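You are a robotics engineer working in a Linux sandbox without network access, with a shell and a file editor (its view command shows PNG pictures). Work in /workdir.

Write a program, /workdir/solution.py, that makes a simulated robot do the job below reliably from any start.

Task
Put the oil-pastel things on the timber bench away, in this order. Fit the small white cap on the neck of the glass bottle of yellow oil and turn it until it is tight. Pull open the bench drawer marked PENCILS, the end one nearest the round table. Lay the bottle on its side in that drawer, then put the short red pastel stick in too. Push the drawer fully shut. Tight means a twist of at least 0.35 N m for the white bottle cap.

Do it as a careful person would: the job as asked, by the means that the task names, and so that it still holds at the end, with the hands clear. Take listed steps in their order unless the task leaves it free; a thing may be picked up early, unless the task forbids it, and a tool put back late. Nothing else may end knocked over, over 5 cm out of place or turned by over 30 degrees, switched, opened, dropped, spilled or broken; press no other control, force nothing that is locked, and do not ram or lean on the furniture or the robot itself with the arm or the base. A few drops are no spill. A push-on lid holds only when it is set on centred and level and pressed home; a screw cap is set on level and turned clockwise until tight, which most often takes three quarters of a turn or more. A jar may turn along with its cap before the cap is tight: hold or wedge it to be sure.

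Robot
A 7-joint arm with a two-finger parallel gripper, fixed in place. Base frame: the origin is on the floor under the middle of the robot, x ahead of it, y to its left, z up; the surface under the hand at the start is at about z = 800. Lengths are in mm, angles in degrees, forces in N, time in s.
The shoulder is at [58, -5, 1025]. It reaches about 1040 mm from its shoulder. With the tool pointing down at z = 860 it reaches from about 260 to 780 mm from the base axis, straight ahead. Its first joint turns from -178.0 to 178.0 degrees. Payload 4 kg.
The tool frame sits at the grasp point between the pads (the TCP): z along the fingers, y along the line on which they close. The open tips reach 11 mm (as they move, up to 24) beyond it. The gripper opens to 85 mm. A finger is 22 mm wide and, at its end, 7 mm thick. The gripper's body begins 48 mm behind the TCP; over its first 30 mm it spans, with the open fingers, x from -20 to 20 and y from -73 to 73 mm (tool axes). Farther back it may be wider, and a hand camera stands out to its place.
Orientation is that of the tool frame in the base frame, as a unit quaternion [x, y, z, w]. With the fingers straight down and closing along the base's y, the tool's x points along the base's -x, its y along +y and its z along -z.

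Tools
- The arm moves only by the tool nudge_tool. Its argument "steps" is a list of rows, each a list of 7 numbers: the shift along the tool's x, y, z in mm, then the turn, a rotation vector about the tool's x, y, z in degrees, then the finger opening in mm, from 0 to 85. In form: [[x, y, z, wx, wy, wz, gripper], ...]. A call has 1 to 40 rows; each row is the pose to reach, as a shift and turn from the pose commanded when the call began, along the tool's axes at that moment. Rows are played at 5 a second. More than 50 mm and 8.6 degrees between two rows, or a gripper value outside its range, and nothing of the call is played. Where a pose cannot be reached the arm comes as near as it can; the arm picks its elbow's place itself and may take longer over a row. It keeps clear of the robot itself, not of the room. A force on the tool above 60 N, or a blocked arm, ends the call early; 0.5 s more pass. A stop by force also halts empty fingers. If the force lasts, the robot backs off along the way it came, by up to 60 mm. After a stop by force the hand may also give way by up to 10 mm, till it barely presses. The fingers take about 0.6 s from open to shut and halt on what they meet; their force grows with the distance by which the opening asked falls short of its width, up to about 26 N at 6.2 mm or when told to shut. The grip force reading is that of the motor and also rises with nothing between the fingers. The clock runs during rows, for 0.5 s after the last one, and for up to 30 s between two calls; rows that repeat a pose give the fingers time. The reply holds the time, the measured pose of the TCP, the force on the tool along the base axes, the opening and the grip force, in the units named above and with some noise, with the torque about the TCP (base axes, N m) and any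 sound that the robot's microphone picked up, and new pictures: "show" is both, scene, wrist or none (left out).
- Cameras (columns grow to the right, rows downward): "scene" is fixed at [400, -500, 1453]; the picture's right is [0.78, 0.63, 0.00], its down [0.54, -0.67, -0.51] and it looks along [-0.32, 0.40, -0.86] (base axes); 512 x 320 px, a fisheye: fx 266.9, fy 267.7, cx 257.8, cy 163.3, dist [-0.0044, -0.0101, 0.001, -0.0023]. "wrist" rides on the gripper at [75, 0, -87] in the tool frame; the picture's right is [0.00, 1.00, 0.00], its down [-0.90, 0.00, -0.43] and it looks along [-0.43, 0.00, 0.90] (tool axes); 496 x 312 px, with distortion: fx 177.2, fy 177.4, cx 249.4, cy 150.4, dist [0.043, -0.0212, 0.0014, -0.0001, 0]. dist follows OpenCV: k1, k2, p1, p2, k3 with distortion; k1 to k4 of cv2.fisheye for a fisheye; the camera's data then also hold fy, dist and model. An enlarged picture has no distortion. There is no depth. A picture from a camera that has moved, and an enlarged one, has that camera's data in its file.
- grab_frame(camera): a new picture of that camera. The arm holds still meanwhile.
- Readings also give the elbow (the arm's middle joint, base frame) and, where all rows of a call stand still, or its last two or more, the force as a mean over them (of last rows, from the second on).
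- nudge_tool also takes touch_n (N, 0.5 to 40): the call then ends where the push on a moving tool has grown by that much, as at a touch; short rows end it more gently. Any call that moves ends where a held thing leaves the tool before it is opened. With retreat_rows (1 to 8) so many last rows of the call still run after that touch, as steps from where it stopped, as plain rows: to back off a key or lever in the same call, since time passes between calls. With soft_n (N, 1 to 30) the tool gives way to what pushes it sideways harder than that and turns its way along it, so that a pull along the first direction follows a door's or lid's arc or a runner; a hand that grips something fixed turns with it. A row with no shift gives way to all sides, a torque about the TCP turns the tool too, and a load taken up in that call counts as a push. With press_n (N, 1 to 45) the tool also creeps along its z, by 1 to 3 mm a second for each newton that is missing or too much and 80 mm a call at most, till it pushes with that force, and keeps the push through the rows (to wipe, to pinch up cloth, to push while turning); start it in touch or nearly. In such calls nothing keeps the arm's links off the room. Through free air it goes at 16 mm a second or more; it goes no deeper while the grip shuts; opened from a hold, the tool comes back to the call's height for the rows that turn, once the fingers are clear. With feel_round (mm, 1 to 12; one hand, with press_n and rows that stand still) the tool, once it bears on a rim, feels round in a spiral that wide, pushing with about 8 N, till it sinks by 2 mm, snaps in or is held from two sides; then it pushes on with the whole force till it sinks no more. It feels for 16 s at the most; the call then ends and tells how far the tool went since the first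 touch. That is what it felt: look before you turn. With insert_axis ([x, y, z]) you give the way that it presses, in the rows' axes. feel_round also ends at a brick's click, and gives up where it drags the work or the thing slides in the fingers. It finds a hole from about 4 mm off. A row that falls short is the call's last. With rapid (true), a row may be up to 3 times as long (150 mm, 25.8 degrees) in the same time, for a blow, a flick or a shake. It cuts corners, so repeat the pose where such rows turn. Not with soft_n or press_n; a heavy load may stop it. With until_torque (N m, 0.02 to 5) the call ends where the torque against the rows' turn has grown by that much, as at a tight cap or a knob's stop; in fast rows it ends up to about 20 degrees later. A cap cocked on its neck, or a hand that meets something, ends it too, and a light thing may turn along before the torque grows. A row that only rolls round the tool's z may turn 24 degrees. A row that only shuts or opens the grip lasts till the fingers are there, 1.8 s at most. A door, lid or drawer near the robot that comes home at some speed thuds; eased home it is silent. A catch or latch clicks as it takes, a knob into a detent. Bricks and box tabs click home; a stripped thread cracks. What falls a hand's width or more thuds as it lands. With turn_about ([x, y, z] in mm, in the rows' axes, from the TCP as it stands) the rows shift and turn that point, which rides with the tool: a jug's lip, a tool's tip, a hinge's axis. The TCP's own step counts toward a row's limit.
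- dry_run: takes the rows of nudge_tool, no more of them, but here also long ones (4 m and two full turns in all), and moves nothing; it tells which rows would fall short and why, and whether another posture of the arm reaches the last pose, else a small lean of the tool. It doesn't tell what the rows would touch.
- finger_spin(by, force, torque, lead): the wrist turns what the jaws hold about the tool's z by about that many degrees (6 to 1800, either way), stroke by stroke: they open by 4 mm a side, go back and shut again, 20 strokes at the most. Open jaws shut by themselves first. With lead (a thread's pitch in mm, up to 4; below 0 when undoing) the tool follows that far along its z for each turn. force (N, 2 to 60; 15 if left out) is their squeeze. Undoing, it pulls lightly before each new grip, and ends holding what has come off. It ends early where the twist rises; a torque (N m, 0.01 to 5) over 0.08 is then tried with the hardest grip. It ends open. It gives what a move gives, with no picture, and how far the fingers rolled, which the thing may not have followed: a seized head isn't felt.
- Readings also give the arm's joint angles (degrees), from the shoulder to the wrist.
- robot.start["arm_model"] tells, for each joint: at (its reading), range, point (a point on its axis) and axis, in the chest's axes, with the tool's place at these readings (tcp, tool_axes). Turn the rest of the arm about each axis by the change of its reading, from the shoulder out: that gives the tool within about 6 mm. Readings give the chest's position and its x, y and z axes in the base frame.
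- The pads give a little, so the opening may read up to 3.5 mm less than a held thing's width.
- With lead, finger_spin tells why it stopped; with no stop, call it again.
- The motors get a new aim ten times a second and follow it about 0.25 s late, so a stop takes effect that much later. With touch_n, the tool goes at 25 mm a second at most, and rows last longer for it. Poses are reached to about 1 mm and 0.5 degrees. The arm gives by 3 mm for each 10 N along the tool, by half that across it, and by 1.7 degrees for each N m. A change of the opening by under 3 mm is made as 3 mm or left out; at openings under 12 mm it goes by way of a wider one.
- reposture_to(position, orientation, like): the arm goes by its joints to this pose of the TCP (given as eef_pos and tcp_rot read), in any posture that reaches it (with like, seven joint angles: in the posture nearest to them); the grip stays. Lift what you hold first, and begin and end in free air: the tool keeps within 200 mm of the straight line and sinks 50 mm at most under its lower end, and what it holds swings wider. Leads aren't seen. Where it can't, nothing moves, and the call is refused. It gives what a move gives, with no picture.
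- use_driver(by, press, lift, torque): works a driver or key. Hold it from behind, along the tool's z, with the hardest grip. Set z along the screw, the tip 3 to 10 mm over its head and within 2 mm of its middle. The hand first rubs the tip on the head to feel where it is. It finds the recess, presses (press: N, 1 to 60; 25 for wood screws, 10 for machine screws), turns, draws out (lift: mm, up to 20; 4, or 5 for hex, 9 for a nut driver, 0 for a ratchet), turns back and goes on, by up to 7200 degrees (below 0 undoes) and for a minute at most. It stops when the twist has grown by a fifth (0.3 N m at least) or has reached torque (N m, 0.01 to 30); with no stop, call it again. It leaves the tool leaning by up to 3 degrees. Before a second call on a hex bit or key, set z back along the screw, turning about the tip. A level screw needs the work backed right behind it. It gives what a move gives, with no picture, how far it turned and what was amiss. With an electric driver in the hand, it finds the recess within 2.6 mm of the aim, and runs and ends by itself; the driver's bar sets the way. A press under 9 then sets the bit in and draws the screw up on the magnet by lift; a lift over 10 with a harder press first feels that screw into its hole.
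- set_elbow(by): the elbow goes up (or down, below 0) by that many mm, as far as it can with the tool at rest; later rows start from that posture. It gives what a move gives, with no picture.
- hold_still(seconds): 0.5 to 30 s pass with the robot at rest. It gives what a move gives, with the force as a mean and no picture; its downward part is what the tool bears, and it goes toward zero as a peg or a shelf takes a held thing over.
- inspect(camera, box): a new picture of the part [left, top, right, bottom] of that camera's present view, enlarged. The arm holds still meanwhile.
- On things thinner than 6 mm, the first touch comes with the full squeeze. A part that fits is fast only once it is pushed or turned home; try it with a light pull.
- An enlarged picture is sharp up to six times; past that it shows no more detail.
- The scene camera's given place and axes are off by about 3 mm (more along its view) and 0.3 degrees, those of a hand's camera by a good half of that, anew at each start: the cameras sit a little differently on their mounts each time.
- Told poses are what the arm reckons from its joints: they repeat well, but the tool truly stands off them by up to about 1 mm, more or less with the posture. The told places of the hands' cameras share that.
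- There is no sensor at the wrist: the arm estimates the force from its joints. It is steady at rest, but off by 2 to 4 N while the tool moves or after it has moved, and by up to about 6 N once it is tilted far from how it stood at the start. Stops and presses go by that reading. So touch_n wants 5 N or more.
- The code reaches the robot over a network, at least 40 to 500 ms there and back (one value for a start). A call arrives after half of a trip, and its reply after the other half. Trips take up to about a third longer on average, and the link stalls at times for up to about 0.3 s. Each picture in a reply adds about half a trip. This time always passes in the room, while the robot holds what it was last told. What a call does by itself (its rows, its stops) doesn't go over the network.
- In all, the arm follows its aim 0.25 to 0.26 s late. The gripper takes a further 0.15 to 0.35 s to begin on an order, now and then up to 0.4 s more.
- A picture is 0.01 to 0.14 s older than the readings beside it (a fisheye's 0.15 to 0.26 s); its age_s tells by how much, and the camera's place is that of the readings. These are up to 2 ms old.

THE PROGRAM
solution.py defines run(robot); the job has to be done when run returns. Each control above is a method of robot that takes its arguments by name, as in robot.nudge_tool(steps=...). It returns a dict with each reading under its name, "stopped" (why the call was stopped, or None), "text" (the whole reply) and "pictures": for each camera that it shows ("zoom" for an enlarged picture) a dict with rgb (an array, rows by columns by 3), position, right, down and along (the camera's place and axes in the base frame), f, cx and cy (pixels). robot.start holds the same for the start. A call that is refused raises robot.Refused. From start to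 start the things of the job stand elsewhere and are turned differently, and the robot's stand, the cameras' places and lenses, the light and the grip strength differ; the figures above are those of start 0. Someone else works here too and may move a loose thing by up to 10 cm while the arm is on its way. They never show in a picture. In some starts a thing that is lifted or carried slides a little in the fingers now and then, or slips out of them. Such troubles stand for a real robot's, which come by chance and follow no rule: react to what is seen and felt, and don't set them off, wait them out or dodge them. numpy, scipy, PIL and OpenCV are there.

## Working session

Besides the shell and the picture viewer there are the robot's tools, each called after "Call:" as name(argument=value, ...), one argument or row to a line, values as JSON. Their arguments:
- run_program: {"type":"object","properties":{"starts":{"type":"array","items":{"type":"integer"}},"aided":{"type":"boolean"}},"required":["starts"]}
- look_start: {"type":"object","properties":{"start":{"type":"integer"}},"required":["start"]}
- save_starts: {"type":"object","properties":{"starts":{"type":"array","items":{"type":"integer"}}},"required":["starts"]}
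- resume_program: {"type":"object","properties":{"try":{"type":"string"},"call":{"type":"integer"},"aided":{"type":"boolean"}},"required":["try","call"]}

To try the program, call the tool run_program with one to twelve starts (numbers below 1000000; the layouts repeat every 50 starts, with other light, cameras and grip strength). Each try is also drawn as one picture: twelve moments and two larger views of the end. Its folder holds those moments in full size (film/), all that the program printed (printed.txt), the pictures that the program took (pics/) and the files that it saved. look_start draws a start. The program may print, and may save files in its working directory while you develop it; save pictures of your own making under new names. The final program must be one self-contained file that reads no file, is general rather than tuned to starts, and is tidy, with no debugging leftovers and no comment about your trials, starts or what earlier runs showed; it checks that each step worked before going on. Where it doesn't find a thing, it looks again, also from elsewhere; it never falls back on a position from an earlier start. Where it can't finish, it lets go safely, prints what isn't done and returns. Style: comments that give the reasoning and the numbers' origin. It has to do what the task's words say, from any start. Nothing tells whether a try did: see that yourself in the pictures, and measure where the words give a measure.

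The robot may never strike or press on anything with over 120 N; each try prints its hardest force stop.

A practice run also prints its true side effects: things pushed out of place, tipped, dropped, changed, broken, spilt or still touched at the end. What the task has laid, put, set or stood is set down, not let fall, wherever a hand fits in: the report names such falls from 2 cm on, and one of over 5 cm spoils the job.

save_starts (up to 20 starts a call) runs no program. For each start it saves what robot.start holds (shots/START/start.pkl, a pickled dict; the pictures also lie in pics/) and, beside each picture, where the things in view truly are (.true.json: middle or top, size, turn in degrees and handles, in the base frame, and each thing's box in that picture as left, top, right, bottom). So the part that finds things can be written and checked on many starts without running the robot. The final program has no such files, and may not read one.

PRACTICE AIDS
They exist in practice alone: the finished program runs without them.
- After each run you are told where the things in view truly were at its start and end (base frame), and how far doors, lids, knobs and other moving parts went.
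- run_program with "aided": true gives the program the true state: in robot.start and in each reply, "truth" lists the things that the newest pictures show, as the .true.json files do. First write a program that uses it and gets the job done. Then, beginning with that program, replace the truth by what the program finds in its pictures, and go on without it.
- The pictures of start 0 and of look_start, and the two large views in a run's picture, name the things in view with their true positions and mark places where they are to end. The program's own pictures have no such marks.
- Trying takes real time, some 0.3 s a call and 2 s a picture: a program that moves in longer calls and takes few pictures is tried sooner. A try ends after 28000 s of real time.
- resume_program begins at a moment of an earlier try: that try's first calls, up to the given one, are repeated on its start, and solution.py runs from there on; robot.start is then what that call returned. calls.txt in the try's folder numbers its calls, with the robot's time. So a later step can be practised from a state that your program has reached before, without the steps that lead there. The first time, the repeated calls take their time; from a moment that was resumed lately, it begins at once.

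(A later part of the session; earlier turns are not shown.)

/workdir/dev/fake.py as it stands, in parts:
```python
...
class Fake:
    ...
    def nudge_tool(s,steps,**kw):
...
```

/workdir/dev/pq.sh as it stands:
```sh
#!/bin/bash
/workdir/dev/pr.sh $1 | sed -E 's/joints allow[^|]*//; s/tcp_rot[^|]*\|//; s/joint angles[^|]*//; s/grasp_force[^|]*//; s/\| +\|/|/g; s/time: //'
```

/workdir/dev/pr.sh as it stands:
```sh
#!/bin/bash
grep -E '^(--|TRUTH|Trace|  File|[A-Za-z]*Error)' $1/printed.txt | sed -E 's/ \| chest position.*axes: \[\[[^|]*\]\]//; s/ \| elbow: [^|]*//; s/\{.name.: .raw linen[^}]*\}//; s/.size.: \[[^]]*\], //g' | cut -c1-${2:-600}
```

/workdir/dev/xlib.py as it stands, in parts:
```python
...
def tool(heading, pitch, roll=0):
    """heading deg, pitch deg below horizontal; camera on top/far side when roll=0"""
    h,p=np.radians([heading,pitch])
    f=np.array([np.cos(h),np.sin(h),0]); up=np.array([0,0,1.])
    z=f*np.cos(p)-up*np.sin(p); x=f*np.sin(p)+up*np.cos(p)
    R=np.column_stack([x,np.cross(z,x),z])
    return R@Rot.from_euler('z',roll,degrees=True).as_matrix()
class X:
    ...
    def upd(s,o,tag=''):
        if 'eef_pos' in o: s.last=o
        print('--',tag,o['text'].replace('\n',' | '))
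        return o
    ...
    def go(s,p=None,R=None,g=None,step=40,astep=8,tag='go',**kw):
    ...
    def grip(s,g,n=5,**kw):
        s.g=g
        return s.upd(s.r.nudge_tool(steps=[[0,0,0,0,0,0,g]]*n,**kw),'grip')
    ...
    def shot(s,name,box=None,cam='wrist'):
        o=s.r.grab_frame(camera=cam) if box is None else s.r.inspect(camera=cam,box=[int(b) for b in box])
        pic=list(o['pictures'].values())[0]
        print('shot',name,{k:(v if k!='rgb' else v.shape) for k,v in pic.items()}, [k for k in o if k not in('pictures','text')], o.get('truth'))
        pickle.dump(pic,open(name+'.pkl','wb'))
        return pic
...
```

```bash
cd /workdir; cut -c1-330 runs/011_start0/printed.txt | head -90
```

```text
1 t8 reposture<travel<travel<find_bench p [290.1, 398.0, 1199.6] F [0.7, -0.6, -1.3] M [-0.01, -0.16, 0.27] w 85.3 0.1 j [52, -3, -7, 91, -1, 58, 2] 
3 t12 reposture<travel<travel<find_bench p [520.2, -1.1, 1199.6] F [-0.5, 1.6, -1.6] M [-0.5, -0.19, 0.0] w 85.3 0.0 j [1, -4, 2, 92, 0, 58, 0] 
5 t16 reposture<travel<travel<find_bench p [289.7, -398.4, 1200.2] F [-0.6, 1.3, -0.1] M [-0.14, -0.02, 0.14] w 85.3 0.1 j [-58, -4, 2, 91, 0, 58, 1] 
7 t19 reposture<reposture<travel<travel<look_from_above<search<need<cap_bottle p [562.2, -128.7, 1163.4] F [-2.4, 0.4, -1.6] M [-0.07, -0.42, 0.16] w 85.3 0.1 j [-18, 5, -4, 89, 1, 53, 0] 
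8 t22 reposture<reposture<travel<travel<look_from_above<search<need<cap_bottle p [550.2, 296.8, 1116.2] F [-2.2, 0.3, -0.7] M [-0.16, -0.43, 0.01] w 85.3 0.1 j [29, 14, -3, 86, 1, 49, -1] 
13 t29 reposture<travel<travel<pick<bring_near<rearrange<cap_bottle p [647.1, 251.2, 1019.8] F [-0.5, -0.2, -1.2] M [-0.2, -0.33, 0.24] w 85.3 0.0 j [23, 26, 0, 122, 2, -36, -1] 
14 t31 grip<pick<bring_near<rearrange<cap_bottle p [647.1, 251.4, 1019.8] F [-0.6, -0.2, -1.3] M [-0.19, -0.36, 0.27] w 85.3 0.1 j [23, 26, 0, 122, 2, -36, -1] mean force: [-0.61, -0.14, -1.26]
17 t33 go<pick<bring_near<rearrange<cap_bottle p [647.6, 251.1, 900.9] F [-2.8, -0.4, -1.7] M [-0.22, -0.47, 0.15] w 85.3 0.2 j [24, 44, 1, 125, 0, -57, 0] 
20 t34 go<pick<bring_near<rearrange<cap_bottle p [647.7, 251.1, 901.0] F [-2.8, -0.5, -1.6] M [-0.22, -0.44, 0.17] w 85.3 0.0 j [24, 44, 1, 125, 0, -57, 0] 
21 t36 go<pick<bring_near<rearrange<cap_bottle p [685.6, 268.4, 883.1] F [-2.6, -0.6, -1.3] M [-0.34, -0.41, 0.13] w 85.3 0.0 j [23, 49, 0, 117, 1, -54, -1] 
24 t40 feel<pick<bring_near<rearrange<cap_bottle p [732.2, 288.0, 863.1] F [-3.2, -0.9, -1.7] M [-0.23, -0.52, 0.15] w 85.3 0.0 j [24, 53, 1, 107, 0, -48, -1] 
25 t40 go<settle<pick<bring_near<rearrange<cap_bottle p [732.2, 288.1, 863.4] F [-3.2, -1.0, -1.6] M [-0.22, -0.5, 0.14] w 85.3 0.0 j [24, 53, 1, 107, 0, -48, -1] 
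26 t43 grip<pick<bring_near<rearrange<cap_bottle p [732.1, 288.2, 863.3] F [-3.1, -0.9, -1.5] M [-0.24, -0.5, 0.15] w 56.5 25.8 j [24, 53, 1, 107, 0, -48, -1] mean force: [-3.14, -0.88, -1.5]
27 t44 carry<bring_near<rearrange<cap_bottle p [732.1, 287.4, 870.0] F [-2.9, -0.1, -4.7] M [-0.26, -0.43, 0.03] w 56.5 25.8 j [24, 52, 1, 107, 0, -47, -1] 
28 t46 carry<bring_near<rearrange<cap_bottle p [616.6, 306.6, 872.0] F [-1.4, 0.0, -4.0] M [-0.25, -0.3, 0.11] w 56.5 25.6 j [52, 51, 4, 114, -56, -56, 11] 
29 t48 feel<set_down<bring_near<rearrange<cap_bottle p [617.6, 306.5, 863.7] F [-2.3, 0.8, -3.3] M [-0.31, -0.36, -0.05] w 56.5 25.7 j [52, 52, 4, 113, -56, -56, 11] stopped in row 6: the force on the tool changed by as much as was asked; the commanded pose now lies on the row's line, as far along as the tool got
30 t50 grip<set_down<bring_near<rearrange<cap_bottle p [617.6, 306.9, 863.6] F [-2.4, 0.9, -1.1] M [-0.24, -0.47, -0.07] w 85.3 0.1 j [52, 52, 4, 113, -56, -56, 11] mean force: [-2.29, 0.9, -1.51]
31 t52 go<bring_near<rearrange<cap_bottle p [523.9, 309.0, 900.5] F [-0.7, 1.1, -0.8] M [-0.24, -0.21, -0.02] w 85.3 0.1 j [62, 45, 2, 123, -67, -62, 11] 
32 t54 go<bring_near<rearrange<cap_bottle p [524.7, 309.3, 1019.7] F [-2.6, 0.2, -1.8] M [-0.31, -0.44, 0.06] w 85.3 0.1 j [62, 27, 2, 120, -79, -55, 35] 
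33 t59 reposture<reposture<travel<travel<pick<bring_near<rearrange<cap_bottle p [488.0, 660.9, 1029.8] F [-1.9, -0.5, -1.4] M [-0.19, -0.42, 0.07] w 85.3 0.0 j [55, 38, 2, 78, -41, 15, 19] 
34 t64 reposture<reposture<travel<travel<pick<bring_near<rearrange<cap_bottle p [532.3, 500.2, 1020.1] F [-0.9, 0.0, -0.5] M [-0.15, -0.14, 0.11] w 85.3 0.1 j [47, 50, 2, 35, -2, 85, 1] 
35 t66 grip<pick<bring_near<rearrange<cap_bottle p [532.3, 500.3, 1020.4] F [-0.9, -0.1, -0.4] M [-0.12, -0.14, 0.1] w 60.1 0.0 j [47, 50, 2, 35, -2, 85, 1] mean force: [-0.96, -0.07, -0.42]
38 t68 go<pick<bring_near<rearrange<cap_bottle p [571.5, 540.0, 896.2] F [-0.4, 0.1, -1.0] M [-0.02, -0.13, 0.04] w 60.1 0.0 j [47, 63, 2, 29, -2, 78, 1] 
41 t69 go<pick<bring_near<rearrange<cap_bottle p [570.2, 539.6, 897.4] F [-0.6, 0.2, -1.0] M [-0.07, -0.12, 0.0] w 60.1 0.0 j [47, 63, 2, 30, -2, 77, 1] 
42 t71 go<pick<bring_near<rearrange<cap_bottle p [573.7, 543.1, 866.1] F [-1.5, 0.6, -0.5] M [-0.13, -0.29, 0.03] w 60.1 0.1 j [47, 65, 2, 30, -2, 75, 1] 
45 t74 feel<pick<bring_near<rearrange<cap_bottle p [579.2, 549.0, 826.9] F [-0.7, 0.2, -0.1] M [-0.02, -0.08, 0.11] w 60.1 0.1 j [47, 68, 2, 30, -2, 71, 1] 
46 t74 go<settle<pick<bring_near<rearrange<cap_bottle p [578.7, 548.2, 829.0] F [-0.1, 0.3, -0.8] M [-0.04, 0.02, 0.11] w 60.1 0.1 j [47, 68, 2, 31, -2, 71, 1] 
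47 t75 go<settle<pick<bring_near<rearrange<cap_bottle p [578.7, 548.3, 828.1] F [-0.7, 0.8, -0.4] M [-0.16, -0.08, 0.13] w 60.1 0.1 j [47, 68, 2, 31, -2, 71, 1] 
48 t77 grip<pick<bring_near<rearrange<cap_bottle p [578.4, 549.0, 827.9] F [-0.6, 0.3, -0.5] M [-0.12, -0.11, 0.11] w 34.6 26.2 j [47, 68, 2, 31, -2, 71, 1] mean force: [-0.63, 0.34, -0.49]
49 t78 carry<bring_near<rearrange<cap_bottle p [578.4, 548.8, 836.3] F [-1.8, 0.8, -1.9] M [-0.21, -0.24, 0.1] w 34.6 25.8 j [47, 68, 2, 30, -2, 72, 1] 
50 t80 carry<bring_near<rearrange<cap_bottle p [558.7, 470.3, 835.8] F [-1.5, 0.1, -2.3] M [0.04, -0.14, 0.03] w 34.6 25.7 j [44, 55, 2, 59, -2, 56, 1] 
51 t82 feel<set_down<bring_near<rearrange<cap_bottle p [559.0, 471.5, 827.8] F [-1.3, -0.2, -0.3] M [0.0, -0.09, 0.09] w 34.6 25.6 j [44, 55, 2, 59, -2, 55, 1] stopped in row 7: the force on the tool changed by as much as was asked; the commanded pose now lies on the row's line, as far along as the tool got
52 t84 grip<set_down<bring_near<rearrange<cap_bottle p [559.0, 471.6, 827.8] F [-1.2, -0.1, -0.9] M [0.0, -0.11, 0.09] w 60.5 0.0 j [44, 55, 2, 59, -2, 55, 1] mean force: [-1.22, -0.05, -0.84]
53 t86 go<bring_near<rearrange<cap_bottle p [549.6, 462.3, 897.2] F [-0.8, 0.7, -1.6] M [-0.07, -0.11, 0.09] w 60.5 0.0 j [44, 49, 2, 59, -2, 62, 1] 
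54 t87 go<bring_near<rearrange<cap_bottle p [550.2, 461.0, 1019.9] F [-0.2, -0.1, -1.0] M [-0.07, -0.01, 0.01] w 60.5 0.0 j [43, 47, 1, 41, -2, 82, 1] 
55 t93 reposture<travel<travel<pick<cap_bottle p [520.1, 434.0, 1019.8] F [0.6, 1.6, -1.0] M [-0.14, 0.18, 0.11] w 60.5 0.0 j [44, 49, 2, 35, -2, 95, 61] 
56 t94 grip<pick<cap_bottle p [520.1, 434.0, 1019.7] F [0.5, 1.6, -0.9] M [-0.15, 0.17, 0.1] w 60.5 0.0 j [44, 49, 2, 35, -2, 95, 60] mean force: [0.5, 1.62, -0.95]
59 t97 go<pick<cap_bottle p [560.7, 472.9, 896.8] F [-0.5, 0.7, 0.6] M [-0.12, 0.02, 0.09] w 60.5 0.1 j [44, 63, 2, 28, -1, 89, 61] 
62 t98 go<pick<cap_bottle p [560.8, 472.9, 896.7] F [-0.6, 0.5, 0.5] M [-0.13, 0.05, 0.06] w 60.5 0.1 j [44, 63, 2, 29, -2, 88, 61] 
63 t99 go<pick<cap_bottle p [561.4, 473.3, 864.8] F [0.1, -0.3, 0.0] M [0.03, 0.08, 0.04] w 60.5 0.1 j [44, 64, 2, 33, -2, 83, 60] 
66 t102 feel<pick<cap_bottle p [560.8, 472.8, 826.2] F [-0.8, -0.1, 0.5] M [0.05, -0.09, 0.11] w 60.5 0.0 j [44, 65, 1, 37, -1, 78, 61] 
67 t103 go<settle<pick<cap_bottle p [560.9, 472.9, 826.6] F [-1.1, -0.3, 0.2] M [0.1, -0.14, 0.09] w 60.5 0.0 j [44, 65, 1, 37, -1, 78, 60] 
68 t105 grip<pick<cap_bottle p [560.9, 472.9, 826.5] F [-1.1, -0.3, 0.2] M [0.11, -0.14, 0.08] w 34.6 25.9 j [44, 65, 1, 37, -1, 78, 60] mean force: [-1.11, -0.34, 0.18]
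69 t106 carry<cap_bottle p [559.8, 472.5, 866.7] F [-1.1, 1.2, -0.8] M [-0.18, -0.03, 0.09] w 34.6 26.2 j [44, 63, 1, 34, -1, 82, 60] 
70 t108 carry<cap_bottle p [528.0, 441.9, 995.6] F [0.6, 2.2, -1.3] M [-0.3, 0.13, 0.11] w 34.6 26.0 j [44, 52, 3, 34, -3, 94, 61] 
71 t111 carry<cap_bottle p [620.3, 306.5, 995.0] F [-1.5, 2.2, -0.3] M [-0.36, -0.08, 0.1] w 34.6 25.6 j [26, 51, -8, 37, 6, 93, 132] 
held cap [ 0.4  0.4 16. ] {'name': 'white bottle cap', 'centre': [620.0, 307.0, 979.0], 'size': [34.0, 34.0, 22.0], 'yaw': -33.0, 'tilt': 0, 'foot_top_z': [968.0, 990.0]}
76 t113 go<settle<set_cap_on<cap_bottle p [621.0, 306.8, 976.8] F [0.1, 0.8, 0.1] M [-0.06, 0.07, 0.1] w 34.6 25.5 j [26, 51, -8, 41, 6, 88, 132] 
77 t117 feel<set_cap_on<cap_bottle p [621.4, 306.8, 954.0] F [-1.6, -0.1, 0.2] M [0.05, -0.06, 0.08] w 34.6 25.6 j [26, 51, -8, 44, 7, 85, 132] stopped in row 13: the force on the tool changed by as much as was asked; the commanded pose now lies on the row's line, as far along as the tool got
78 t118 set_cap_on<cap_bottle p [621.7, 307.0, 953.8] F [-1.5, -0.1, 9.6] M [-0.13, 0.21, 0.1] w 34.6 26.3 j [26, 51, -8, 44, 7, 85, 132] mean force: [-1.56, -0.2, 7.82]
79 t126 twist<screw_cap<cap_bottle p [624.6, 305.2, 950.7] F [2.6, -0.9, 7.6] M [-0.27, -0.21, 0.24] w 34.6 25.8 j [42, 53, 38, 46, -28, 87, -112] 
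80 t128 grip<regrip_cap<screw_cap<cap_bottle p [624.9, 305.2, 950.7] F [-0.6, -0.1, -0.8] M [-0.08, -0.04, 0.18] w 52.6 0.0 j [42, 53, 38, 46, -28, 86, -112] mean force: [-0.44, 0.04, -0.79]
81 t129 go<regrip_cap<screw_cap<cap_bottle p [620.5, 306.1, 945.7] F [-0.2, -1.9, -1.0] M [0.21, -0.01, 0.09] w 52.6 0.0 j [41, 53, 37, 46, -29, 87, -112] 
82 t132 regrip_cap<screw_cap<cap_bottle p [621.3, 306.5, 945.6] F [0.1, 1.0, -0.7] M [0.02, 0.19, 0.2] w 52.6 0.0 j [15, 57, -44, 44, 36, 89, 39] 
83 t133 go<settle<regrip_cap<screw_cap<cap_bottle p [624.5, 305.3, 950.5] F [-1.2, 1.5, -1.5] M [-0.19, 0.03, 0.07] w 52.6 0.0 j [15, 56, -44, 44, 36, 89, 39] 
84 t135 grip<regrip_cap<screw_cap<cap_bottle p [624.8, 305.0, 950.6] F [-0.5, 1.1, -1.3] M [-0.12, 0.06, 0.05] w 34.6 25.5 j [15, 56, -44, 44, 36, 89, 39] mean force: [-0.79, 1.3, -1.49]
85 t137 screw_cap<cap_bottle p [625.5, 306.2, 940.5] F [-4.5, -1.9, 29.9] M [-0.22, 0.41, 0.13] w 33.8 25.4 j [14, 56, -44, 46, 36, 86, 39] mean force: [-4.26, -1.92, 23.3]
86 t139 twist<screw_cap<cap_bottle p [626.1, 307.2, 935.2] F [-4.0, 0.6, 36.7] M [-0.26, 0.63, 0.37] w 34.6 25.8 j [16, 56, -40, 46, 33, 85, 23] 
87 t141 twist<screw_cap<cap_bottle p [628.1, 307.0, 934.8] F [-2.7, -1.6, 37.3] M [-0.34, 0.4, 0.5] w 34.9 25.6 j [17, 55, -36, 47, 30, 84, 6] 
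88 t143 twist<screw_cap<cap_bottle p [629.0, 307.3, 934.9] F [-1.2, 0.9, 38.0] M [-0.47, 0.28, 0.5] w 34.9 25.7 j [18, 54, -32, 47, 27, 82, -11] 
89 t145 twist<screw_cap<cap_bottle p [630.3, 306.3, 935.2] F [-1.7, -1.3, 38.1] M [-0.37, 0.01, 0.47] w 34.6 25.9 j [19, 53, -28, 48, 24, 81, -28] 
90 t147 grip<cap_bottle p [630.2, 307.2, 935.9] F [-1.8, 0.5, -0.4] M [-0.16, -0.16, 0.1] w 65.2 0.0 j [19, 53, -28, 48, 24, 81, -27] mean force: [-1.76, 0.49, -0.29]
91 t149 go<cap_bottle p [626.7, 305.3, 987.2] F [-0.9, 1.9, -1.0] M [-0.31, -0.04, 0.02] w 65.2 0.2 j [21, 53, -27, 38, 22, 92, -26] 
Stopped: the arm didn't get where it was sent. Not done: capping the bottle, opening the drawer, laying the bottle in the drawer, putting the pastel in, shutting the drawer.
..........................................................................................................................................................................................................................................................................................................................................
```

View /workdir/runs/011_start0/film.png

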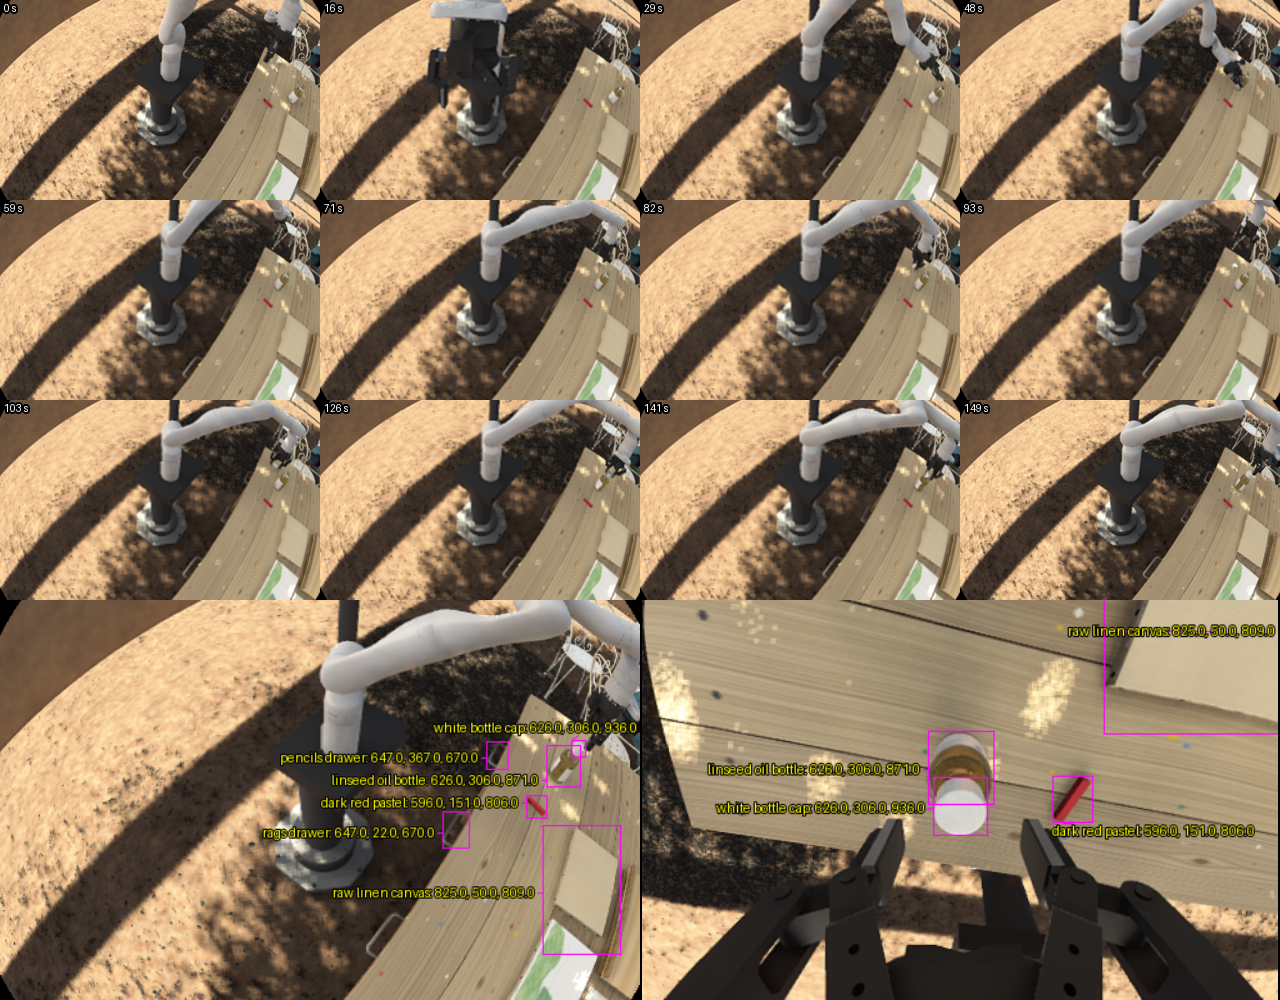

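```bash
cd /workdir; ls runs/011_start0 | head -60 | tr '\n' ' '; ls runs/011_start0/pics | head; python - <<'EOF'
import pickle,glob
for f in sorted(glob.glob('runs/011_start0/v*held*.pkl')):
    d=pickle.load(open(f,'rb')); print(f,d['truth']['linseed oil bottle'],d['truth']['white bottle cap'])
EOF
for r in 006 007 008; do echo == $r; dev/pq.sh runs/${r}_start15 | cut -c1-330 | tail -32; done
```

```text
calls.txt film film.png pics printed.txt solution.py v001_survey.pkl v002_survey.pkl v003_survey.pkl v004_search.pkl v005_far_bottle.pkl v006_far_cap.pkl v007_far_pastel.pkl v008_near_bottle.pkl v009_zoom_bottle.pkl v010_near_bottle.pkl v011_zoom_bottle.pkl v012_near_bottle.pkl v013_zoom_bottle.pkl v014_near_cap.pkl v015_zoom_cap.pkl v016_near_cap.pkl v017_zoom_cap.pkl v018_near_cap.pkl v019_zoom_cap.pkl v020_near_cap.pkl v021_zoom_cap.pkl v022_near_cap.pkl v023_zoom_cap.pkl v024_near_cap.pkl v025_zoom_cap.pkl v026_near_bottle.pkl v027_zoom_bottle.pkl v028_held.pkl v029_heldzoom.pkl 000_scene.json
000_scene.png
000_wrist.json
000_wrist.png
003_wrist.json
003_wrist.png
005_wrist.json
005_wrist.png
008_wrist.json
008_wrist.png
runs/011_start0/v028_held.pkl {'name': 'linseed oil bottle', 'centre': [621.0, 307.0, 871.0], 'size': [58.0, 57.0, 143.0], 'yaw': -126.0, 'tilt': 0, 'foot_top_z': [800.0, 943.0]} {'name': 'white bottle cap', 'centre': [620.0, 307.0, 979.0], 'size': [34.0, 34.0, 22.0], 'yaw': -33.0, 'tilt': 0, 'foot_top_z': [968.0, 990.0]}
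runs/011_start0/v029_heldzoom.pkl {'name': 'linseed oil bottle', 'centre': [621.0, 307.0, 871.0], 'size': [58.0, 57.0, 143.0], 'yaw': -126.0, 'tilt': 0, 'foot_top_z': [800.0, 943.0]} {'name': 'white bottle cap', 'centre': [620.0, 307.0, 979.0], 'size': [34.0, 34.0, 22.0], 'yaw': -33.0, 'tilt': 0, 'foot_top_z': [968.0, 990.0]}
== 006
-- rep 14.3 | eef_pos: [630.3, -50.4, 1049.7] |  force: [0.6, -0.9, -1.7] | moment: [0.1, 0.13, 0.06] | grip_width: 85.2 | 
-- go 16.0 | eef_pos: [630.6, -49.2, 900.3] |  force: [1.3, -1.8, -1.0] | moment: [0.26, 0.26, -0.02] | grip_width: 60.4 | | 
-- go 17.6 | eef_pos: [629.6, -49.9, 826.7] |  force: [0.6, -1.1, -0.6] | moment: [0.04, 0.17, 0.01] | grip_width: 60.0 | | 
-- go 18.6 | eef_pos: [629.7, -50.3, 826.7] |  force: [0.4, -1.1, -0.6] | moment: [0.04, 0.17, 0.04] | grip_width: 60.0 | | 
-- grip 21.1 | eef_pos: [630.6, -50.4, 827.9] |  force: [0.4, -0.9, 0.3] | mean force: [0.36, -1.02, 0.18] | moment: [0.16, 0.1, 0.01] | grip_width: 34.4 | | 
-- go 23.1 | eef_pos: [630.4, -50.2, 999.9] |  force: [-0.4, -1.1, 0.3] | moment: [0.13, -0.11, 0.03] | grip_width: 34.4 | | 
-- go 24.9 | eef_pos: [591.0, -234.3, 998.7] |  force: [1.5, -0.9, -0.7] | moment: [0.04, 0.35, 0.0] | grip_width: 34.4 | | 
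-- go 25.9 | eef_pos: [591.4, -234.3, 977.5] |  force: [0.3, -0.3, 0.0] | moment: [0.0, 0.1, 0.05] | grip_width: 34.4 | | 
-- go 27.0 | eef_pos: [591.4, -232.8, 970.8] |  force: [1.6, -0.3, 1.0] | moment: [0.03, 0.31, 0.13] | grip_width: 34.4 | | 
-- go 29.6 | eef_pos: [590.8, -233.5, 955.3] |  force: [-0.6, -0.4, -1.0] | moment: [0.18, 0.02, 0.08] | grip_width: 34.4 | | stopped in row 9: the force on the tool changed by as much as was asked; the commanded pose now lies on the row's line, as far along as the tool got
-- press 32.5 | eef_pos: [590.8, -233.7, 955.3] |  force: [-2.3, 0.0, 6.1] | mean force: [-2.16, -0.02, 5.61] | moment: [0.23, 0.1, 0.08] | grip_width: 34.4 | | 
TRUTH [{'name': 'linseed oil bottle', 'centre': [590.0, -233.0, 872.0], 'yaw': 173.0, 'tilt': 0, 'foot_top_z': [800.0, 943.0]}, {'name': 'white bottle cap', 'centre': [591.0, -233.0, 939.0], 'yaw': -90.0, 'tilt': 0, 'foot_top_z': [927.0, 950.0]}]
-- turn 34.9 | eef_pos: [590.9, -234.2, 954.8] |  force: [-0.9, -0.6, 6.9] | moment: [0.16, 0.12, 0.04] | grip_width: 34.4 | | 
TRUTH [{'name': 'linseed oil bottle', 'centre': [590.0, -233.0, 872.0], 'yaw': 172.0, 'tilt': 0, 'foot_top_z': [800.0, 943.0]}, {'name': 'white bottle cap', 'centre': [591.0, -233.0, 938.0], 'yaw': -120.0, 'tilt': 0, 'foot_top_z': [927.0, 949.0]}]
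-- turn 37.3 | eef_pos: [590.8, -233.1, 954.4] |  force: [-1.3, 1.4, 5.5] | moment: [0.07, 0.21, 0.04] | grip_width: 34.4 | | 
TRUTH [{'name': 'linseed oil bottle', 'centre': [591.0, -232.0, 872.0], 'yaw': 169.0, 'tilt': 0, 'foot_top_z': [800.0, 943.0]}, {'name': 'white bottle cap', 'centre': [591.0, -233.0, 938.0], 'yaw': -150.0, 'tilt': 0, 'foot_top_z': [927.0, 949.0]}]
-- turn 39.6 | eef_pos: [591.2, -234.6, 954.3] |  force: [0.9, -0.7, 6.2] | moment: [0.17, 0.2, -0.05] | grip_width: 34.4 | | 
TRUTH [{'name': 'linseed oil bottle', 'centre': [592.0, -234.0, 872.0], 'yaw': 163.0, 'tilt': 0, 'foot_top_z': [800.0, 943.0]}, {'name': 'white bottle cap', 'centre': [592.0, -234.0, 938.0], 'yaw': -180.0, 'tilt': 0, 'foot_top_z': [927.0, 949.0]}]
-- turn 42.0 | eef_pos: [591.3, -234.8, 953.9] |  force: [-0.1, -1.4, 5.0] | moment: [0.19, 0.05, 0.1] | grip_width: 34.4 | | 
TRUTH [{'name': 'linseed oil bottle', 'centre': [592.0, -234.0, 872.0], 'yaw': 162.0, 'tilt': 0, 'foot_top_z': [800.0, 943.0]}, {'name': 'white bottle cap', 'centre': [592.0, -234.0, 937.0], 'yaw': 150.0, 'tilt': 0, 'foot_top_z': [926.0, 948.0]}]
-- turn 44.3 | eef_pos: [590.9, -234.2, 953.4] |  force: [0.6, -2.1, 6.2] | moment: [0.18, 0.3, 0.13] | grip_width: 34.4 | | 
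TRUTH [{'name': 'linseed oil bottle', 'centre': [592.0, -234.0, 872.0], 'yaw': 162.0, 'tilt': 0, 'foot_top_z': [800.0, 943.0]}, {'name': 'white bottle cap', 'centre': [592.0, -234.0, 937.0], 'yaw': 120.0, 'tilt': 0, 'foot_top_z': [926.0, 948.0]}]
-- turn 46.7 | eef_pos: [590.5, -234.7, 953.2] |  force: [0.5, -1.2, 5.4] | moment: [0.13, 0.07, 0.05] | grip_width: 34.4 | | 
TRUTH [{'name': 'linseed oil bottle', 'centre': [592.0, -235.0, 872.0], 'yaw': 160.0, 'tilt': 0, 'foot_top_z': [800.0, 943.0]}, {'name': 'white bottle cap', 'centre': [591.0, -235.0, 937.0], 'yaw': 90.0, 'tilt': 0, 'foot_top_z': [926.0, 948.0]}]
-- turn 49.1 | eef_pos: [590.4, -234.4, 952.9] |  force: [0.0, -2.0, 6.2] | moment: [0.25, 0.21, 0.01] | grip_width: 34.4 | | 
TRUTH [{'name': 'linseed oil bottle', 'centre': [591.0, -235.0, 872.0], 'yaw': 160.0, 'tilt': 0, 'foot_top_z': [800.0, 943.0]}, {'name': 'white bottle cap', 'centre': [591.0, -235.0, 936.0], 'yaw': 60.0, 'tilt': 0, 'foot_top_z': [925.0, 948.0]}]
-- turn 51.4 | eef_pos: [591.1, -235.2, 952.6] |  force: [-0.2, -1.4, 6.5] | moment: [0.22, 0.2, 0.05] | grip_width: 34.4 | | 
TRUTH [{'name': 'linseed oil bottle', 'centre': [591.0, -235.0, 872.0], 'yaw': 159.0, 'tilt': 0, 'foot_top_z': [800.0, 943.0]}, {'name': 'white bottle cap', 'centre': [591.0, -235.0, 936.0], 'yaw': 30.0, 'tilt': 0, 'foot_top_z': [925.0, 947.0]}]
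-- turn 53.8 | eef_pos: [590.2, -233.3, 952.4] |  force: [-1.2, 1.2, 6.6] | moment: [0.26, 0.25, 0.0] | grip_width: 34.4 | | 
TRUTH [{'name': 'linseed oil bottle', 'centre': [590.0, -233.0, 872.0], 'yaw': 147.0, 'tilt': 0, 'foot_top_z': [800.0, 943.0]}, {'name': 'white bottle cap', 'centre': [590.0, -233.0, 936.0], 'yaw': 0.0, 'tilt': 0, 'foot_top_z': [925.0, 947.0]}]
-- turn 56.2 | eef_pos: [591.1, -233.6, 952.4] |  force: [-0.2, 0.1, 5.6] | moment: [0.53, 0.21, 0.07] | grip_width: 34.4 | | 
TRUTH [{'name': 'linseed oil bottle', 'centre': [591.0, -233.0, 871.0], 'yaw': 119.0, 'tilt': 0, 'foot_top_z': [800.0, 943.0]}, {'name': 'white bottle cap', 'centre': [591.0, -233.0, 936.0], 'yaw': -30.0, 'tilt': 0, 'foot_top_z': [925.0, 947.0]}]
== 007
-- turn 71.9 | eef_pos: [588.4, -233.7, 952.3] |  force: [-0.2, -3.0, 10.0] | moment: [0.01, 0.19, -0.01] | grip_width: 34.0 | | out of reach, approached as far as the arm can: row 1 (row 1: joint 6, 7 at its end (1 is at the shoulder); short by 0.0 mm and 2.0 degrees) | 
TRUTH [('linseed ', [589.0, -234.0, 872.0], 142.0, 0), ('white bo', [589.0, -233.0, 936.0], -5.0, 0)]
-- press15 75.2 | eef_pos: [588.2, -233.9, 952.3] |  force: [0.1, -3.6, 14.5] | mean force: [0.07, -3.71, 14.34] | moment: [0.1, 0.23, 0.06] | grip_width: 34.0 | | 
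TRUTH [('linseed ', [589.0, -234.0, 872.0], 142.0, 0), ('white bo', [589.0, -234.0, 936.0], -6.0, 0)]
-- turn 76.8 | eef_pos: [587.9, -233.3, 952.3] |  force: [1.6, -4.2, 15.8] | moment: [0.19, 0.3, 0.06] | grip_width: 34.0 | | out of reach, approached as far as the arm can: row 1 (row 1: joint 6, 7 at its end (1 is at the shoulder); short by 0.0 mm and 2.0 degrees) | 
TRUTH [('linseed ', [589.0, -234.0, 872.0], 142.0, 0), ('white bo', [588.0, -233.0, 936.0], -6.0, 1)]
-- turn 78.4 | eef_pos: [586.6, -233.1, 952.4] |  force: [2.4, -3.4, 16.0] | moment: [0.08, 0.35, 0.08] | grip_width: 34.0 | | out of reach, approached as far as the arm can: row 1 (row 1: joint 6, 7 at its end (1 is at the shoulder); short by 0.0 mm and 2.0 degrees) | 
TRUTH [('linseed ', [588.0, -233.0, 872.0], 142.0, 1), ('white bo', [587.0, -233.0, 936.0], -6.0, 1)]
-- press20 81.8 | eef_pos: [586.6, -233.5, 952.3] |  force: [2.8, -2.8, 19.1] | mean force: [2.78, -3.19, 19.66] | moment: [0.23, 0.39, -0.02] | grip_width: 34.0 | | 
TRUTH [('linseed ', [588.0, -233.0, 872.0], 141.0, 1), ('white bo', [587.0, -233.0, 936.0], -6.0, 1)]
-- turn 83.3 | eef_pos: [586.0, -233.7, 952.4] |  force: [3.4, -3.1, 19.5] | moment: [0.22, 0.33, 0.09] | grip_width: 34.0 | | out of reach, approached as far as the arm can: row 1 (row 1: joint 6, 7 at its end (1 is at the shoulder); short by 0.0 mm and 2.0 degrees) | 
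TRUTH [('linseed ', [588.0, -234.0, 872.0], 141.0, 1), ('white bo', [587.0, -233.0, 936.0], -7.0, 1)]
-- turn 84.8 | eef_pos: [584.8, -233.7, 952.6] |  force: [3.6, -2.1, 20.0] | moment: [-0.04, 0.17, 0.04] | grip_width: 34.0 | | out of reach, approached as far as the arm can: row 1 (row 1: joint 6, 7 at its end (1 is at the shoulder); short by 0.0 mm and 2.0 degrees) | 
TRUTH [('linseed ', [587.0, -234.0, 872.0], 141.0, 1), ('white bo', [586.0, -233.0, 936.0], -7.0, 1)]
-- press25 88.2 | eef_pos: [584.7, -233.8, 952.5] |  force: [4.0, -2.2, 24.0] | mean force: [4.22, -2.29, 24.42] | moment: [0.11, 0.28, 0.02] | grip_width: 34.0 | | 
TRUTH [('linseed ', [587.0, -234.0, 872.0], 141.0, 1), ('white bo', [585.0, -233.0, 936.0], -7.0, 1)]
-- turn 89.7 | eef_pos: [583.5, -233.2, 952.7] |  force: [5.7, -1.6, 25.6] | moment: [-0.05, -0.02, -0.01] | grip_width: 34.0 | | out of reach, approached as far as the arm can: row 1 (row 1: joint 6, 7 at its end (1 is at the shoulder); short by 0.0 mm and 2.0 degrees) | 
TRUTH [('linseed ', [586.0, -234.0, 872.0], 140.0, 2), ('white bo', [584.0, -233.0, 936.0], -8.0, 2)]
-- turn 91.4 | eef_pos: [582.5, -233.1, 953.0] |  force: [4.7, -2.0, 25.6] | moment: [0.11, -0.23, -0.04] | grip_width: 34.0 | | out of reach, approached as far as the arm can: row 1 (row 1: joint 6, 7 at its end (1 is at the shoulder); short by 0.0 mm and 2.0 degrees) | 
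TRUTH [('linseed ', [586.0, -234.0, 872.0], 140.0, 2), ('white bo', [583.0, -233.0, 936.0], -8.0, 2)]
-- press30 94.8 | eef_pos: [582.6, -233.4, 952.8] |  force: [5.2, -2.4, 29.3] | mean force: [5.28, -2.48, 29.46] | moment: [0.16, -0.17, -0.1] | grip_width: 34.0 | | 
TRUTH [('linseed ', [585.0, -234.0, 872.0], 140.0, 2), ('white bo', [583.0, -233.0, 936.0], -8.0, 2)]
-- turn 96.4 | eef_pos: [582.0, -233.2, 952.9] |  force: [5.0, -3.0, 30.5] | moment: [0.1, -0.37, -0.01] | grip_width: 34.0 | | out of reach, approached as far as the arm can: row 1 (row 1: joint 6, 7 at its end (1 is at the shoulder); short by 0.0 mm and 2.0 degrees) | 
TRUTH [('linseed ', [585.0, -234.0, 872.0], 140.0, 2), ('white bo', [583.0, -233.0, 936.0], -8.0, 2)]
-- turn 98.0 | eef_pos: [581.4, -232.8, 952.9] |  force: [5.9, -2.6, 30.0] | moment: [0.0, -0.39, -0.09] | grip_width: 34.0 | | out of reach, approached as far as the arm can: row 1 (row 1: joint 6, 7 at its end (1 is at the shoulder); short by 0.0 mm and 2.0 degrees) | 
TRUTH [('linseed ', [584.0, -233.0, 872.0], 140.0, 2), ('white bo', [582.0, -233.0, 937.0], -8.0, 2)]
-- press35 101.3 | eef_pos: [580.6, -232.7, 952.8] |  force: [5.7, -3.1, 35.9] | mean force: [5.54, -3.33, 34.55] | moment: [0.08, -0.14, 0.04] | grip_width: 34.0 | | 
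TRUTH [('linseed ', [584.0, -233.0, 872.0], 140.0, 2), ('white bo', [581.0, -232.0, 937.0], -8.0, 2)]
-- turn 102.9 | eef_pos: [579.5, -232.2, 952.7] |  force: [6.3, -3.0, 35.8] | moment: [0.05, -0.16, 0.09] | grip_width: 34.0 | | out of reach, approached as far as the arm can: row 1 (row 1: joint 6, 7 at its end (1 is at the shoulder); short by 0.0 mm and 2.0 degrees) | 
TRUTH [('linseed ', [583.0, -233.0, 873.0], 140.0, 3), ('white bo', [580.0, -232.0, 937.0], -8.0, 3)]
-- turn 104.5 | eef_pos: [578.2, -231.9, 953.1] |  force: [6.9, -1.9, 35.3] | moment: [0.05, -0.02, 0.04] | grip_width: 34.0 | | out of reach, approached as far as the arm can: row 1 (row 1: joint 6, 7 at its end (1 is at the shoulder); short by 0.0 mm and 2.0 degrees) | 
TRUTH [('linseed ', [583.0, -233.0, 873.0], 140.0, 3), ('white bo', [579.0, -232.0, 937.0], -8.0, 3)]
== 008
-- go 63.6 | eef_pos: [589.9, -233.1, 953.2] |  force: [0.5, -0.4, -1.2] | moment: [0.07, 0.09, -0.03] | grip_width: 50.4 | | 
-- grip 65.8 | eef_pos: [589.7, -233.3, 952.8] |  force: [0.0, -0.2, -0.9] | mean force: [0.23, -0.25, -0.85] | moment: [-0.02, 0.03, -0.01] | grip_width: 34.4 | | 
-- press12 68.7 | eef_pos: [589.8, -233.5, 952.8] |  force: [-2.4, 0.7, 11.6] | mean force: [-2.39, 0.84, 10.75] | moment: [0.02, 0.14, -0.07] | grip_width: 34.4 | | 
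TRUTH [('linseed ', [590.0, -233.0, 872.0], 147.0, 0), ('white bo', [590.0, -233.0, 936.0], 1.0, 0)]
-- turn 72.0 | eef_pos: [590.9, -234.1, 952.7] |  force: [0.5, -0.5, 11.4] | moment: [-0.07, 0.31, 0.18] | grip_width: 34.4 | | 
TRUTH [('linseed ', [591.0, -234.0, 871.0], 131.0, 0), ('white bo', [591.0, -234.0, 936.0], -19.0, 0)]
-- turn 75.4 | eef_pos: [589.3, -234.4, 952.9] |  force: [-1.3, -2.8, 12.1] | moment: [0.19, 0.52, 0.2] | grip_width: 34.4 | | 
TRUTH [('linseed ', [589.0, -234.0, 871.0], 112.0, 0), ('white bo', [589.0, -234.0, 936.0], -38.0, 0)]
-- press20 78.8 | eef_pos: [589.4, -234.5, 952.9] |  force: [-2.8, -1.7, 19.5] | mean force: [-2.62, -1.92, 19.06] | moment: [0.33, 0.63, 0.0] | grip_width: 34.4 | | 
TRUTH [('linseed ', [590.0, -234.0, 871.0], 112.0, 0), ('white bo', [590.0, -234.0, 936.0], -38.0, 0)]
-- turn 82.1 | eef_pos: [589.7, -234.2, 952.7] |  force: [-3.2, 0.2, 21.1] | moment: [0.3, 0.48, 0.26] | grip_width: 34.4 | | 
TRUTH [('linseed ', [590.0, -234.0, 871.0], 97.0, 0), ('white bo', [590.0, -234.0, 936.0], -57.0, 0)]
-- turn 85.5 | eef_pos: [589.5, -234.4, 952.5] |  force: [-3.5, -1.5, 21.6] | moment: [0.54, 0.49, 0.26] | grip_width: 34.4 | | 
TRUTH [('linseed ', [590.0, -234.0, 871.0], 78.0, 0), ('white bo', [589.0, -234.0, 936.0], -76.0, 0)]
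-- press28 88.8 | eef_pos: [589.7, -234.5, 952.4] |  force: [-5.4, 0.1, 27.7] | mean force: [-4.77, -0.38, 27.11] | moment: [0.48, 0.46, 0.2] | grip_width: 34.4 | | 
TRUTH [('linseed ', [590.0, -234.0, 871.0], 77.0, 0), ('white bo', [590.0, -234.0, 936.0], -77.0, 0)]
-- turn 92.2 | eef_pos: [592.2, -234.3, 952.1] |  force: [-1.1, 0.1, 28.7] | moment: [0.23, 0.33, 0.37] | grip_width: 34.4 | | 
TRUTH [('linseed ', [592.0, -234.0, 871.0], 61.0, 0), ('white bo', [592.0, -234.0, 936.0], -96.0, 0)]
-- turn 95.6 | eef_pos: [591.8, -235.7, 952.1] |  force: [-1.0, -1.4, 27.6] | moment: [0.32, 0.2, 0.24] | grip_width: 34.0 | | 
TRUTH [('linseed ', [592.0, -236.0, 871.0], 42.0, 0), ('white bo', [592.0, -235.0, 936.0], -115.0, 0)]
-- press36 98.9 | eef_pos: [591.7, -235.6, 952.0] |  force: [-2.2, -0.6, 36.2] | mean force: [-2.02, -0.75, 35.08] | moment: [0.37, 0.31, -0.03] | grip_width: 34.0 | | 
TRUTH [('linseed ', [592.0, -236.0, 871.0], 42.0, 0), ('white bo', [592.0, -235.0, 936.0], -116.0, 0)]
-- turn 102.3 | eef_pos: [593.7, -234.5, 951.9] |  force: [-0.1, 0.2, 36.0] | moment: [0.13, 0.0, 0.48] | grip_width: 34.0 | | 
TRUTH [('linseed ', [594.0, -234.0, 871.0], 28.0, 0), ('white bo', [594.0, -234.0, 936.0], -134.0, 0)]
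-- turn 105.6 | eef_pos: [594.5, -235.6, 951.7] |  force: [0.6, -0.2, 35.4] | moment: [-0.06, -0.08, 0.42] | grip_width: 34.0 | | 
TRUTH [('linseed ', [595.0, -236.0, 871.0], 10.0, 0), ('white bo', [595.0, -236.0, 936.0], -152.0, 0)]
-- press44 109.0 | eef_pos: [594.5, -235.7, 951.7] |  force: [-1.1, 1.6, 44.3] | mean force: [-0.97, 1.39, 43.12] | moment: [-0.05, 0.07, -0.01] | grip_width: 34.0 | | 
TRUTH [('linseed ', [595.0, -236.0, 871.0], 9.0, 0), ('white bo', [595.0, -236.0, 936.0], -151.0, 0)]
-- turn 112.3 | eef_pos: [595.6, -236.9, 949.4] |  force: [2.0, -1.9, 44.9] | moment: [-0.15, 0.21, 0.56] | grip_width: 34.0 | | 
TRUTH [('linseed ', [597.0, -237.0, 871.0], -2.0, 0), ('white bo', [597.0, -237.0, 935.0], -165.0, 0)]
-- turn 115.7 | eef_pos: [594.4, -239.4, 948.9] |  force: [1.9, -3.4, 43.9] | moment: [-0.4, 0.52, 0.54] | grip_width: 34.0 | | 
TRUTH [('linseed ', [595.0, -240.0, 871.0], -21.0, 0), ('white bo', [595.0, -240.0, 935.0], 175.0, 0)]
```

```bash
cd /workdir; cat > /tmp/e.py <<'EOF'
def tr(x,tag=''):
    o=x.r.grab_frame(camera='wrist'); t={k['name']:k for k in o['truth']} if isinstance(o['truth'],list) else {k['name']:k for k in o['truth']['things']}
    b,c=t['linseed oil bottle'],t['white bottle cap']
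    print('TRUTH',tag,b['centre'],b['yaw'],b['tilt'],c['centre'],c['yaw'],'diff',(b['yaw']-c['yaw'])%360)
def rows(x,r,tag,**kw): return x.upd(x.r.nudge_tool(steps=[[*map(float,k),x.g] for k in r],**kw),tag)
def twist(x,a,n,press): rows(x,[[0,0,0,0,0,a*(k+1)/n] for k in range(n)],f'tw{press}',press_n=press)
def press(x,p,n=6): rows(x,[[0]*6]*n,f'press{p}',press_n=p)
def run(robot):
    x=X(robot); x.g=0; tr(x)
    for p in (12,18,23,26,29):
        press(x,p); twist(x,14,6,p); tr(x)
    print('.'*2000)
EOF
cat dev/xlib.py /tmp/e.py > solution.py; sed -n 84p runs/011_start0/calls.txt
```

```text
84 134.9 s nudge_tool
```

Call:
resume_program(
  try="011_start0",
  call=84,
  aided=true,
)

```text
start 0: the program ran to its end; ended at 156 s after 16 calls; force stops 0; side effects: oil bottle/cap is still touched; picture: runs/012_start0/film.png
truly, at the start (base frame, mm): linseed oil bottle middle [735.0, 289.0, 871.0], turned -102.0 degrees; pencils drawer middle [647.0, 367.0, 670.0], slid to 0.0 (shut 0.0, open 340.0); dark red pastel middle [596.0, 151.0, 806.0], turned -102.0 degrees
truly, at the end (base frame, mm): linseed oil bottle middle [630.0, 308.0, 871.0], turned 158.0 degrees; pencils drawer middle [647.0, 367.0, 670.0], slid to 0.0 (shut 0.0, open 340.0); dark red pastel middle [596.0, 151.0, 806.0], turned -102.0 degrees; white bottle cap middle [630.0, 308.0, 936.0], turned -3.0 degrees; raw linen canvas middle [825.0, 50.0, 809.0], turned -88.0 degrees; rags drawer middle [647.0, 22.0, 670.0], slid to 0.0 (shut 0.0, open 340.0)
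truly, parts that move: pencils drawer slides from 0 (shut) to 340 (open) mm: 0 at the start, 0 to 0 on the way, 0 at the end; rags drawer slides from 0 (shut) to 340 (open) mm: 0 at the start, 0 to 0 on the way, 0 at the end
308.0, 949.6] | tcp_rot: [0.992, 0.122, 0.022, -0.004] | force: [-2.0, 2.0, 29.6] | moment: [-0.29, -0.09, 0.41] | grip_width: 34.6 | grasp_force: 25.9 | joint angles: [18.5, 52.7, -29.7, 46.5, 24.4, 82.9, -25.8] | elbow: [377.9, 99.8, 1282.0] | joints allow a turn about the tool's z of: [160.0, -210.0] | chest position: [-0.6, -0.1, 1024.8] | chest axes: [[1.0, 0.0, 0.0007], [0.0, 1.0, 0.0003], [-0.0007, -0.0003, 1.0]]
TRUTH  [630.0, 308.0, 871.0] 158.0 0 [629.0, 308.0, 936.0] -3.0 diff 161.0
...........................................................................................................................................................................................................................................................................................................................................................................................................................................................................................................................................................................................................................................................................................................................................................................................................................................................................................................................................................................................................................................................................................................................................................................................................................................................................................................................................................................................................................................................................................................................................................................................................................................................................................................................................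.....................................................................................................................................................................................................................................................................................................................................
```

```bash
cd /workdir; dev/pq.sh runs/012_start0 | cut -c1-250
```

```text
TRUTH  [625.0, 305.0, 872.0] -142.0 0 [625.0, 305.0, 936.0] 67.0 diff 151.0
-- press12 137.0 | eef_pos: [624.9, 304.9, 950.7] |  force: [-1.8, -0.1, 11.6] | mean force: [-1.8, 0.02, 10.2] | moment: [-0.25, 0.4, 0.19] | grip_width: 34.6 | | 
-- tw12 138.9 | eef_pos: [624.2, 305.3, 950.7] |  force: [-1.5, -0.4, 12.0] | moment: [-0.06, 0.46, 0.19] | grip_width: 34.6 | | 
TRUTH  [625.0, 305.0, 871.0] -153.0 0 [625.0, 305.0, 936.0] 53.0 diff 154.0
-- press18 141.1 | eef_pos: [624.4, 305.2, 950.6] |  force: [-4.8, -1.9, 18.9] | mean force: [-3.7, -1.5, 17.2] | moment: [-0.21, 0.51, 0.21] | grip_width: 34.6 | | 
-- tw18 142.9 | eef_pos: [625.0, 306.0, 950.5] |  force: [-1.1, 1.2, 17.6] | moment: [-0.21, 0.3, 0.31] | grip_width: 34.6 | | 
TRUTH  [626.0, 306.0, 871.0] -165.0 0 [626.0, 306.0, 936.0] 38.0 diff 157.0
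-- press23 145.2 | eef_pos: [625.0, 306.0, 950.5] |  force: [-2.4, 0.2, 22.6] | mean force: [-2.07, 0.4, 21.83] | moment: [-0.14, 0.47, 0.23] | grip_width: 34.6 | | 
-- tw23 147.2 | eef_pos: [626.3, 307.4, 950.5] |  force: [-1.8, 1.4, 22.5] | moment: [-0.33, 0.07, 0.4] | grip_width: 34.6 | | 
TRUTH  [628.0, 308.0, 871.0] -178.0 0 [628.0, 308.0, 936.0] 24.0 diff 158.0
-- press26 149.3 | eef_pos: [626.1, 307.3, 950.4] |  force: [-1.0, 1.9, 26.0] | mean force: [-1.07, 1.93, 25.32] | moment: [-0.29, 0.2, 0.32] | grip_width: 34.6 | | 
-- tw26 151.2 | eef_pos: [626.9, 307.3, 950.3] |  force: [-0.7, 0.2, 25.1] | moment: [-0.27, 0.14, 0.46] | grip_width: 34.6 | | 
TRUTH  [629.0, 308.0, 871.0] 170.0 0 [629.0, 308.0, 936.0] 10.0 diff 160.0
-- press29 153.4 | eef_pos: [626.9, 307.4, 950.3] |  force: [-2.7, -0.2, 29.2] | mean force: [-2.3, -0.07, 28.45] | moment: [-0.14, 0.1, 0.34] | grip_width: 34.6 | | 
-- tw29 155.3 | eef_pos: [627.5, 308.0, 949.6] |  force: [-2.0, 2.0, 29.6] | moment: [-0.29, -0.09, 0.41] | grip_width: 34.6 | | 
TRUTH  [630.0, 308.0, 871.0] 158.0 0 [629.0, 308.0, 936.0] -3.0 diff 161.0
```

```bash
cd /workdir; python - <<'EOF'
s=open('/tmp/e.py').read().split('def run(')[0]
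open('/tmp/e0.py','w').write(s)
EOF
cat > /tmp/e.py <<'EOF'
def run(robot):
    x=X(robot); x.g=52; tr(x)
    R=tool(np.degrees(np.arctan2(x.R[1,0],x.R[0,0])),90)
    x.go([625,305,980],R,step=10); x.go([625,305,980],R); x.grip(25)
    x.go([625,305,980],R)
    x.go([625,305,962],R,step=2,touch_n=6); x.shot('a',[150,130,350,256])
    for p in (15,25,35,42,45):
        press(x,p); twist(x,14,6,p); tr(x)
    x.shot('b',[150,130,350,256])
    print('.'*2000)
EOF
cat dev/xlib.py /tmp/e0.py /tmp/e.py > solution.py
```

```text
(no output)
```

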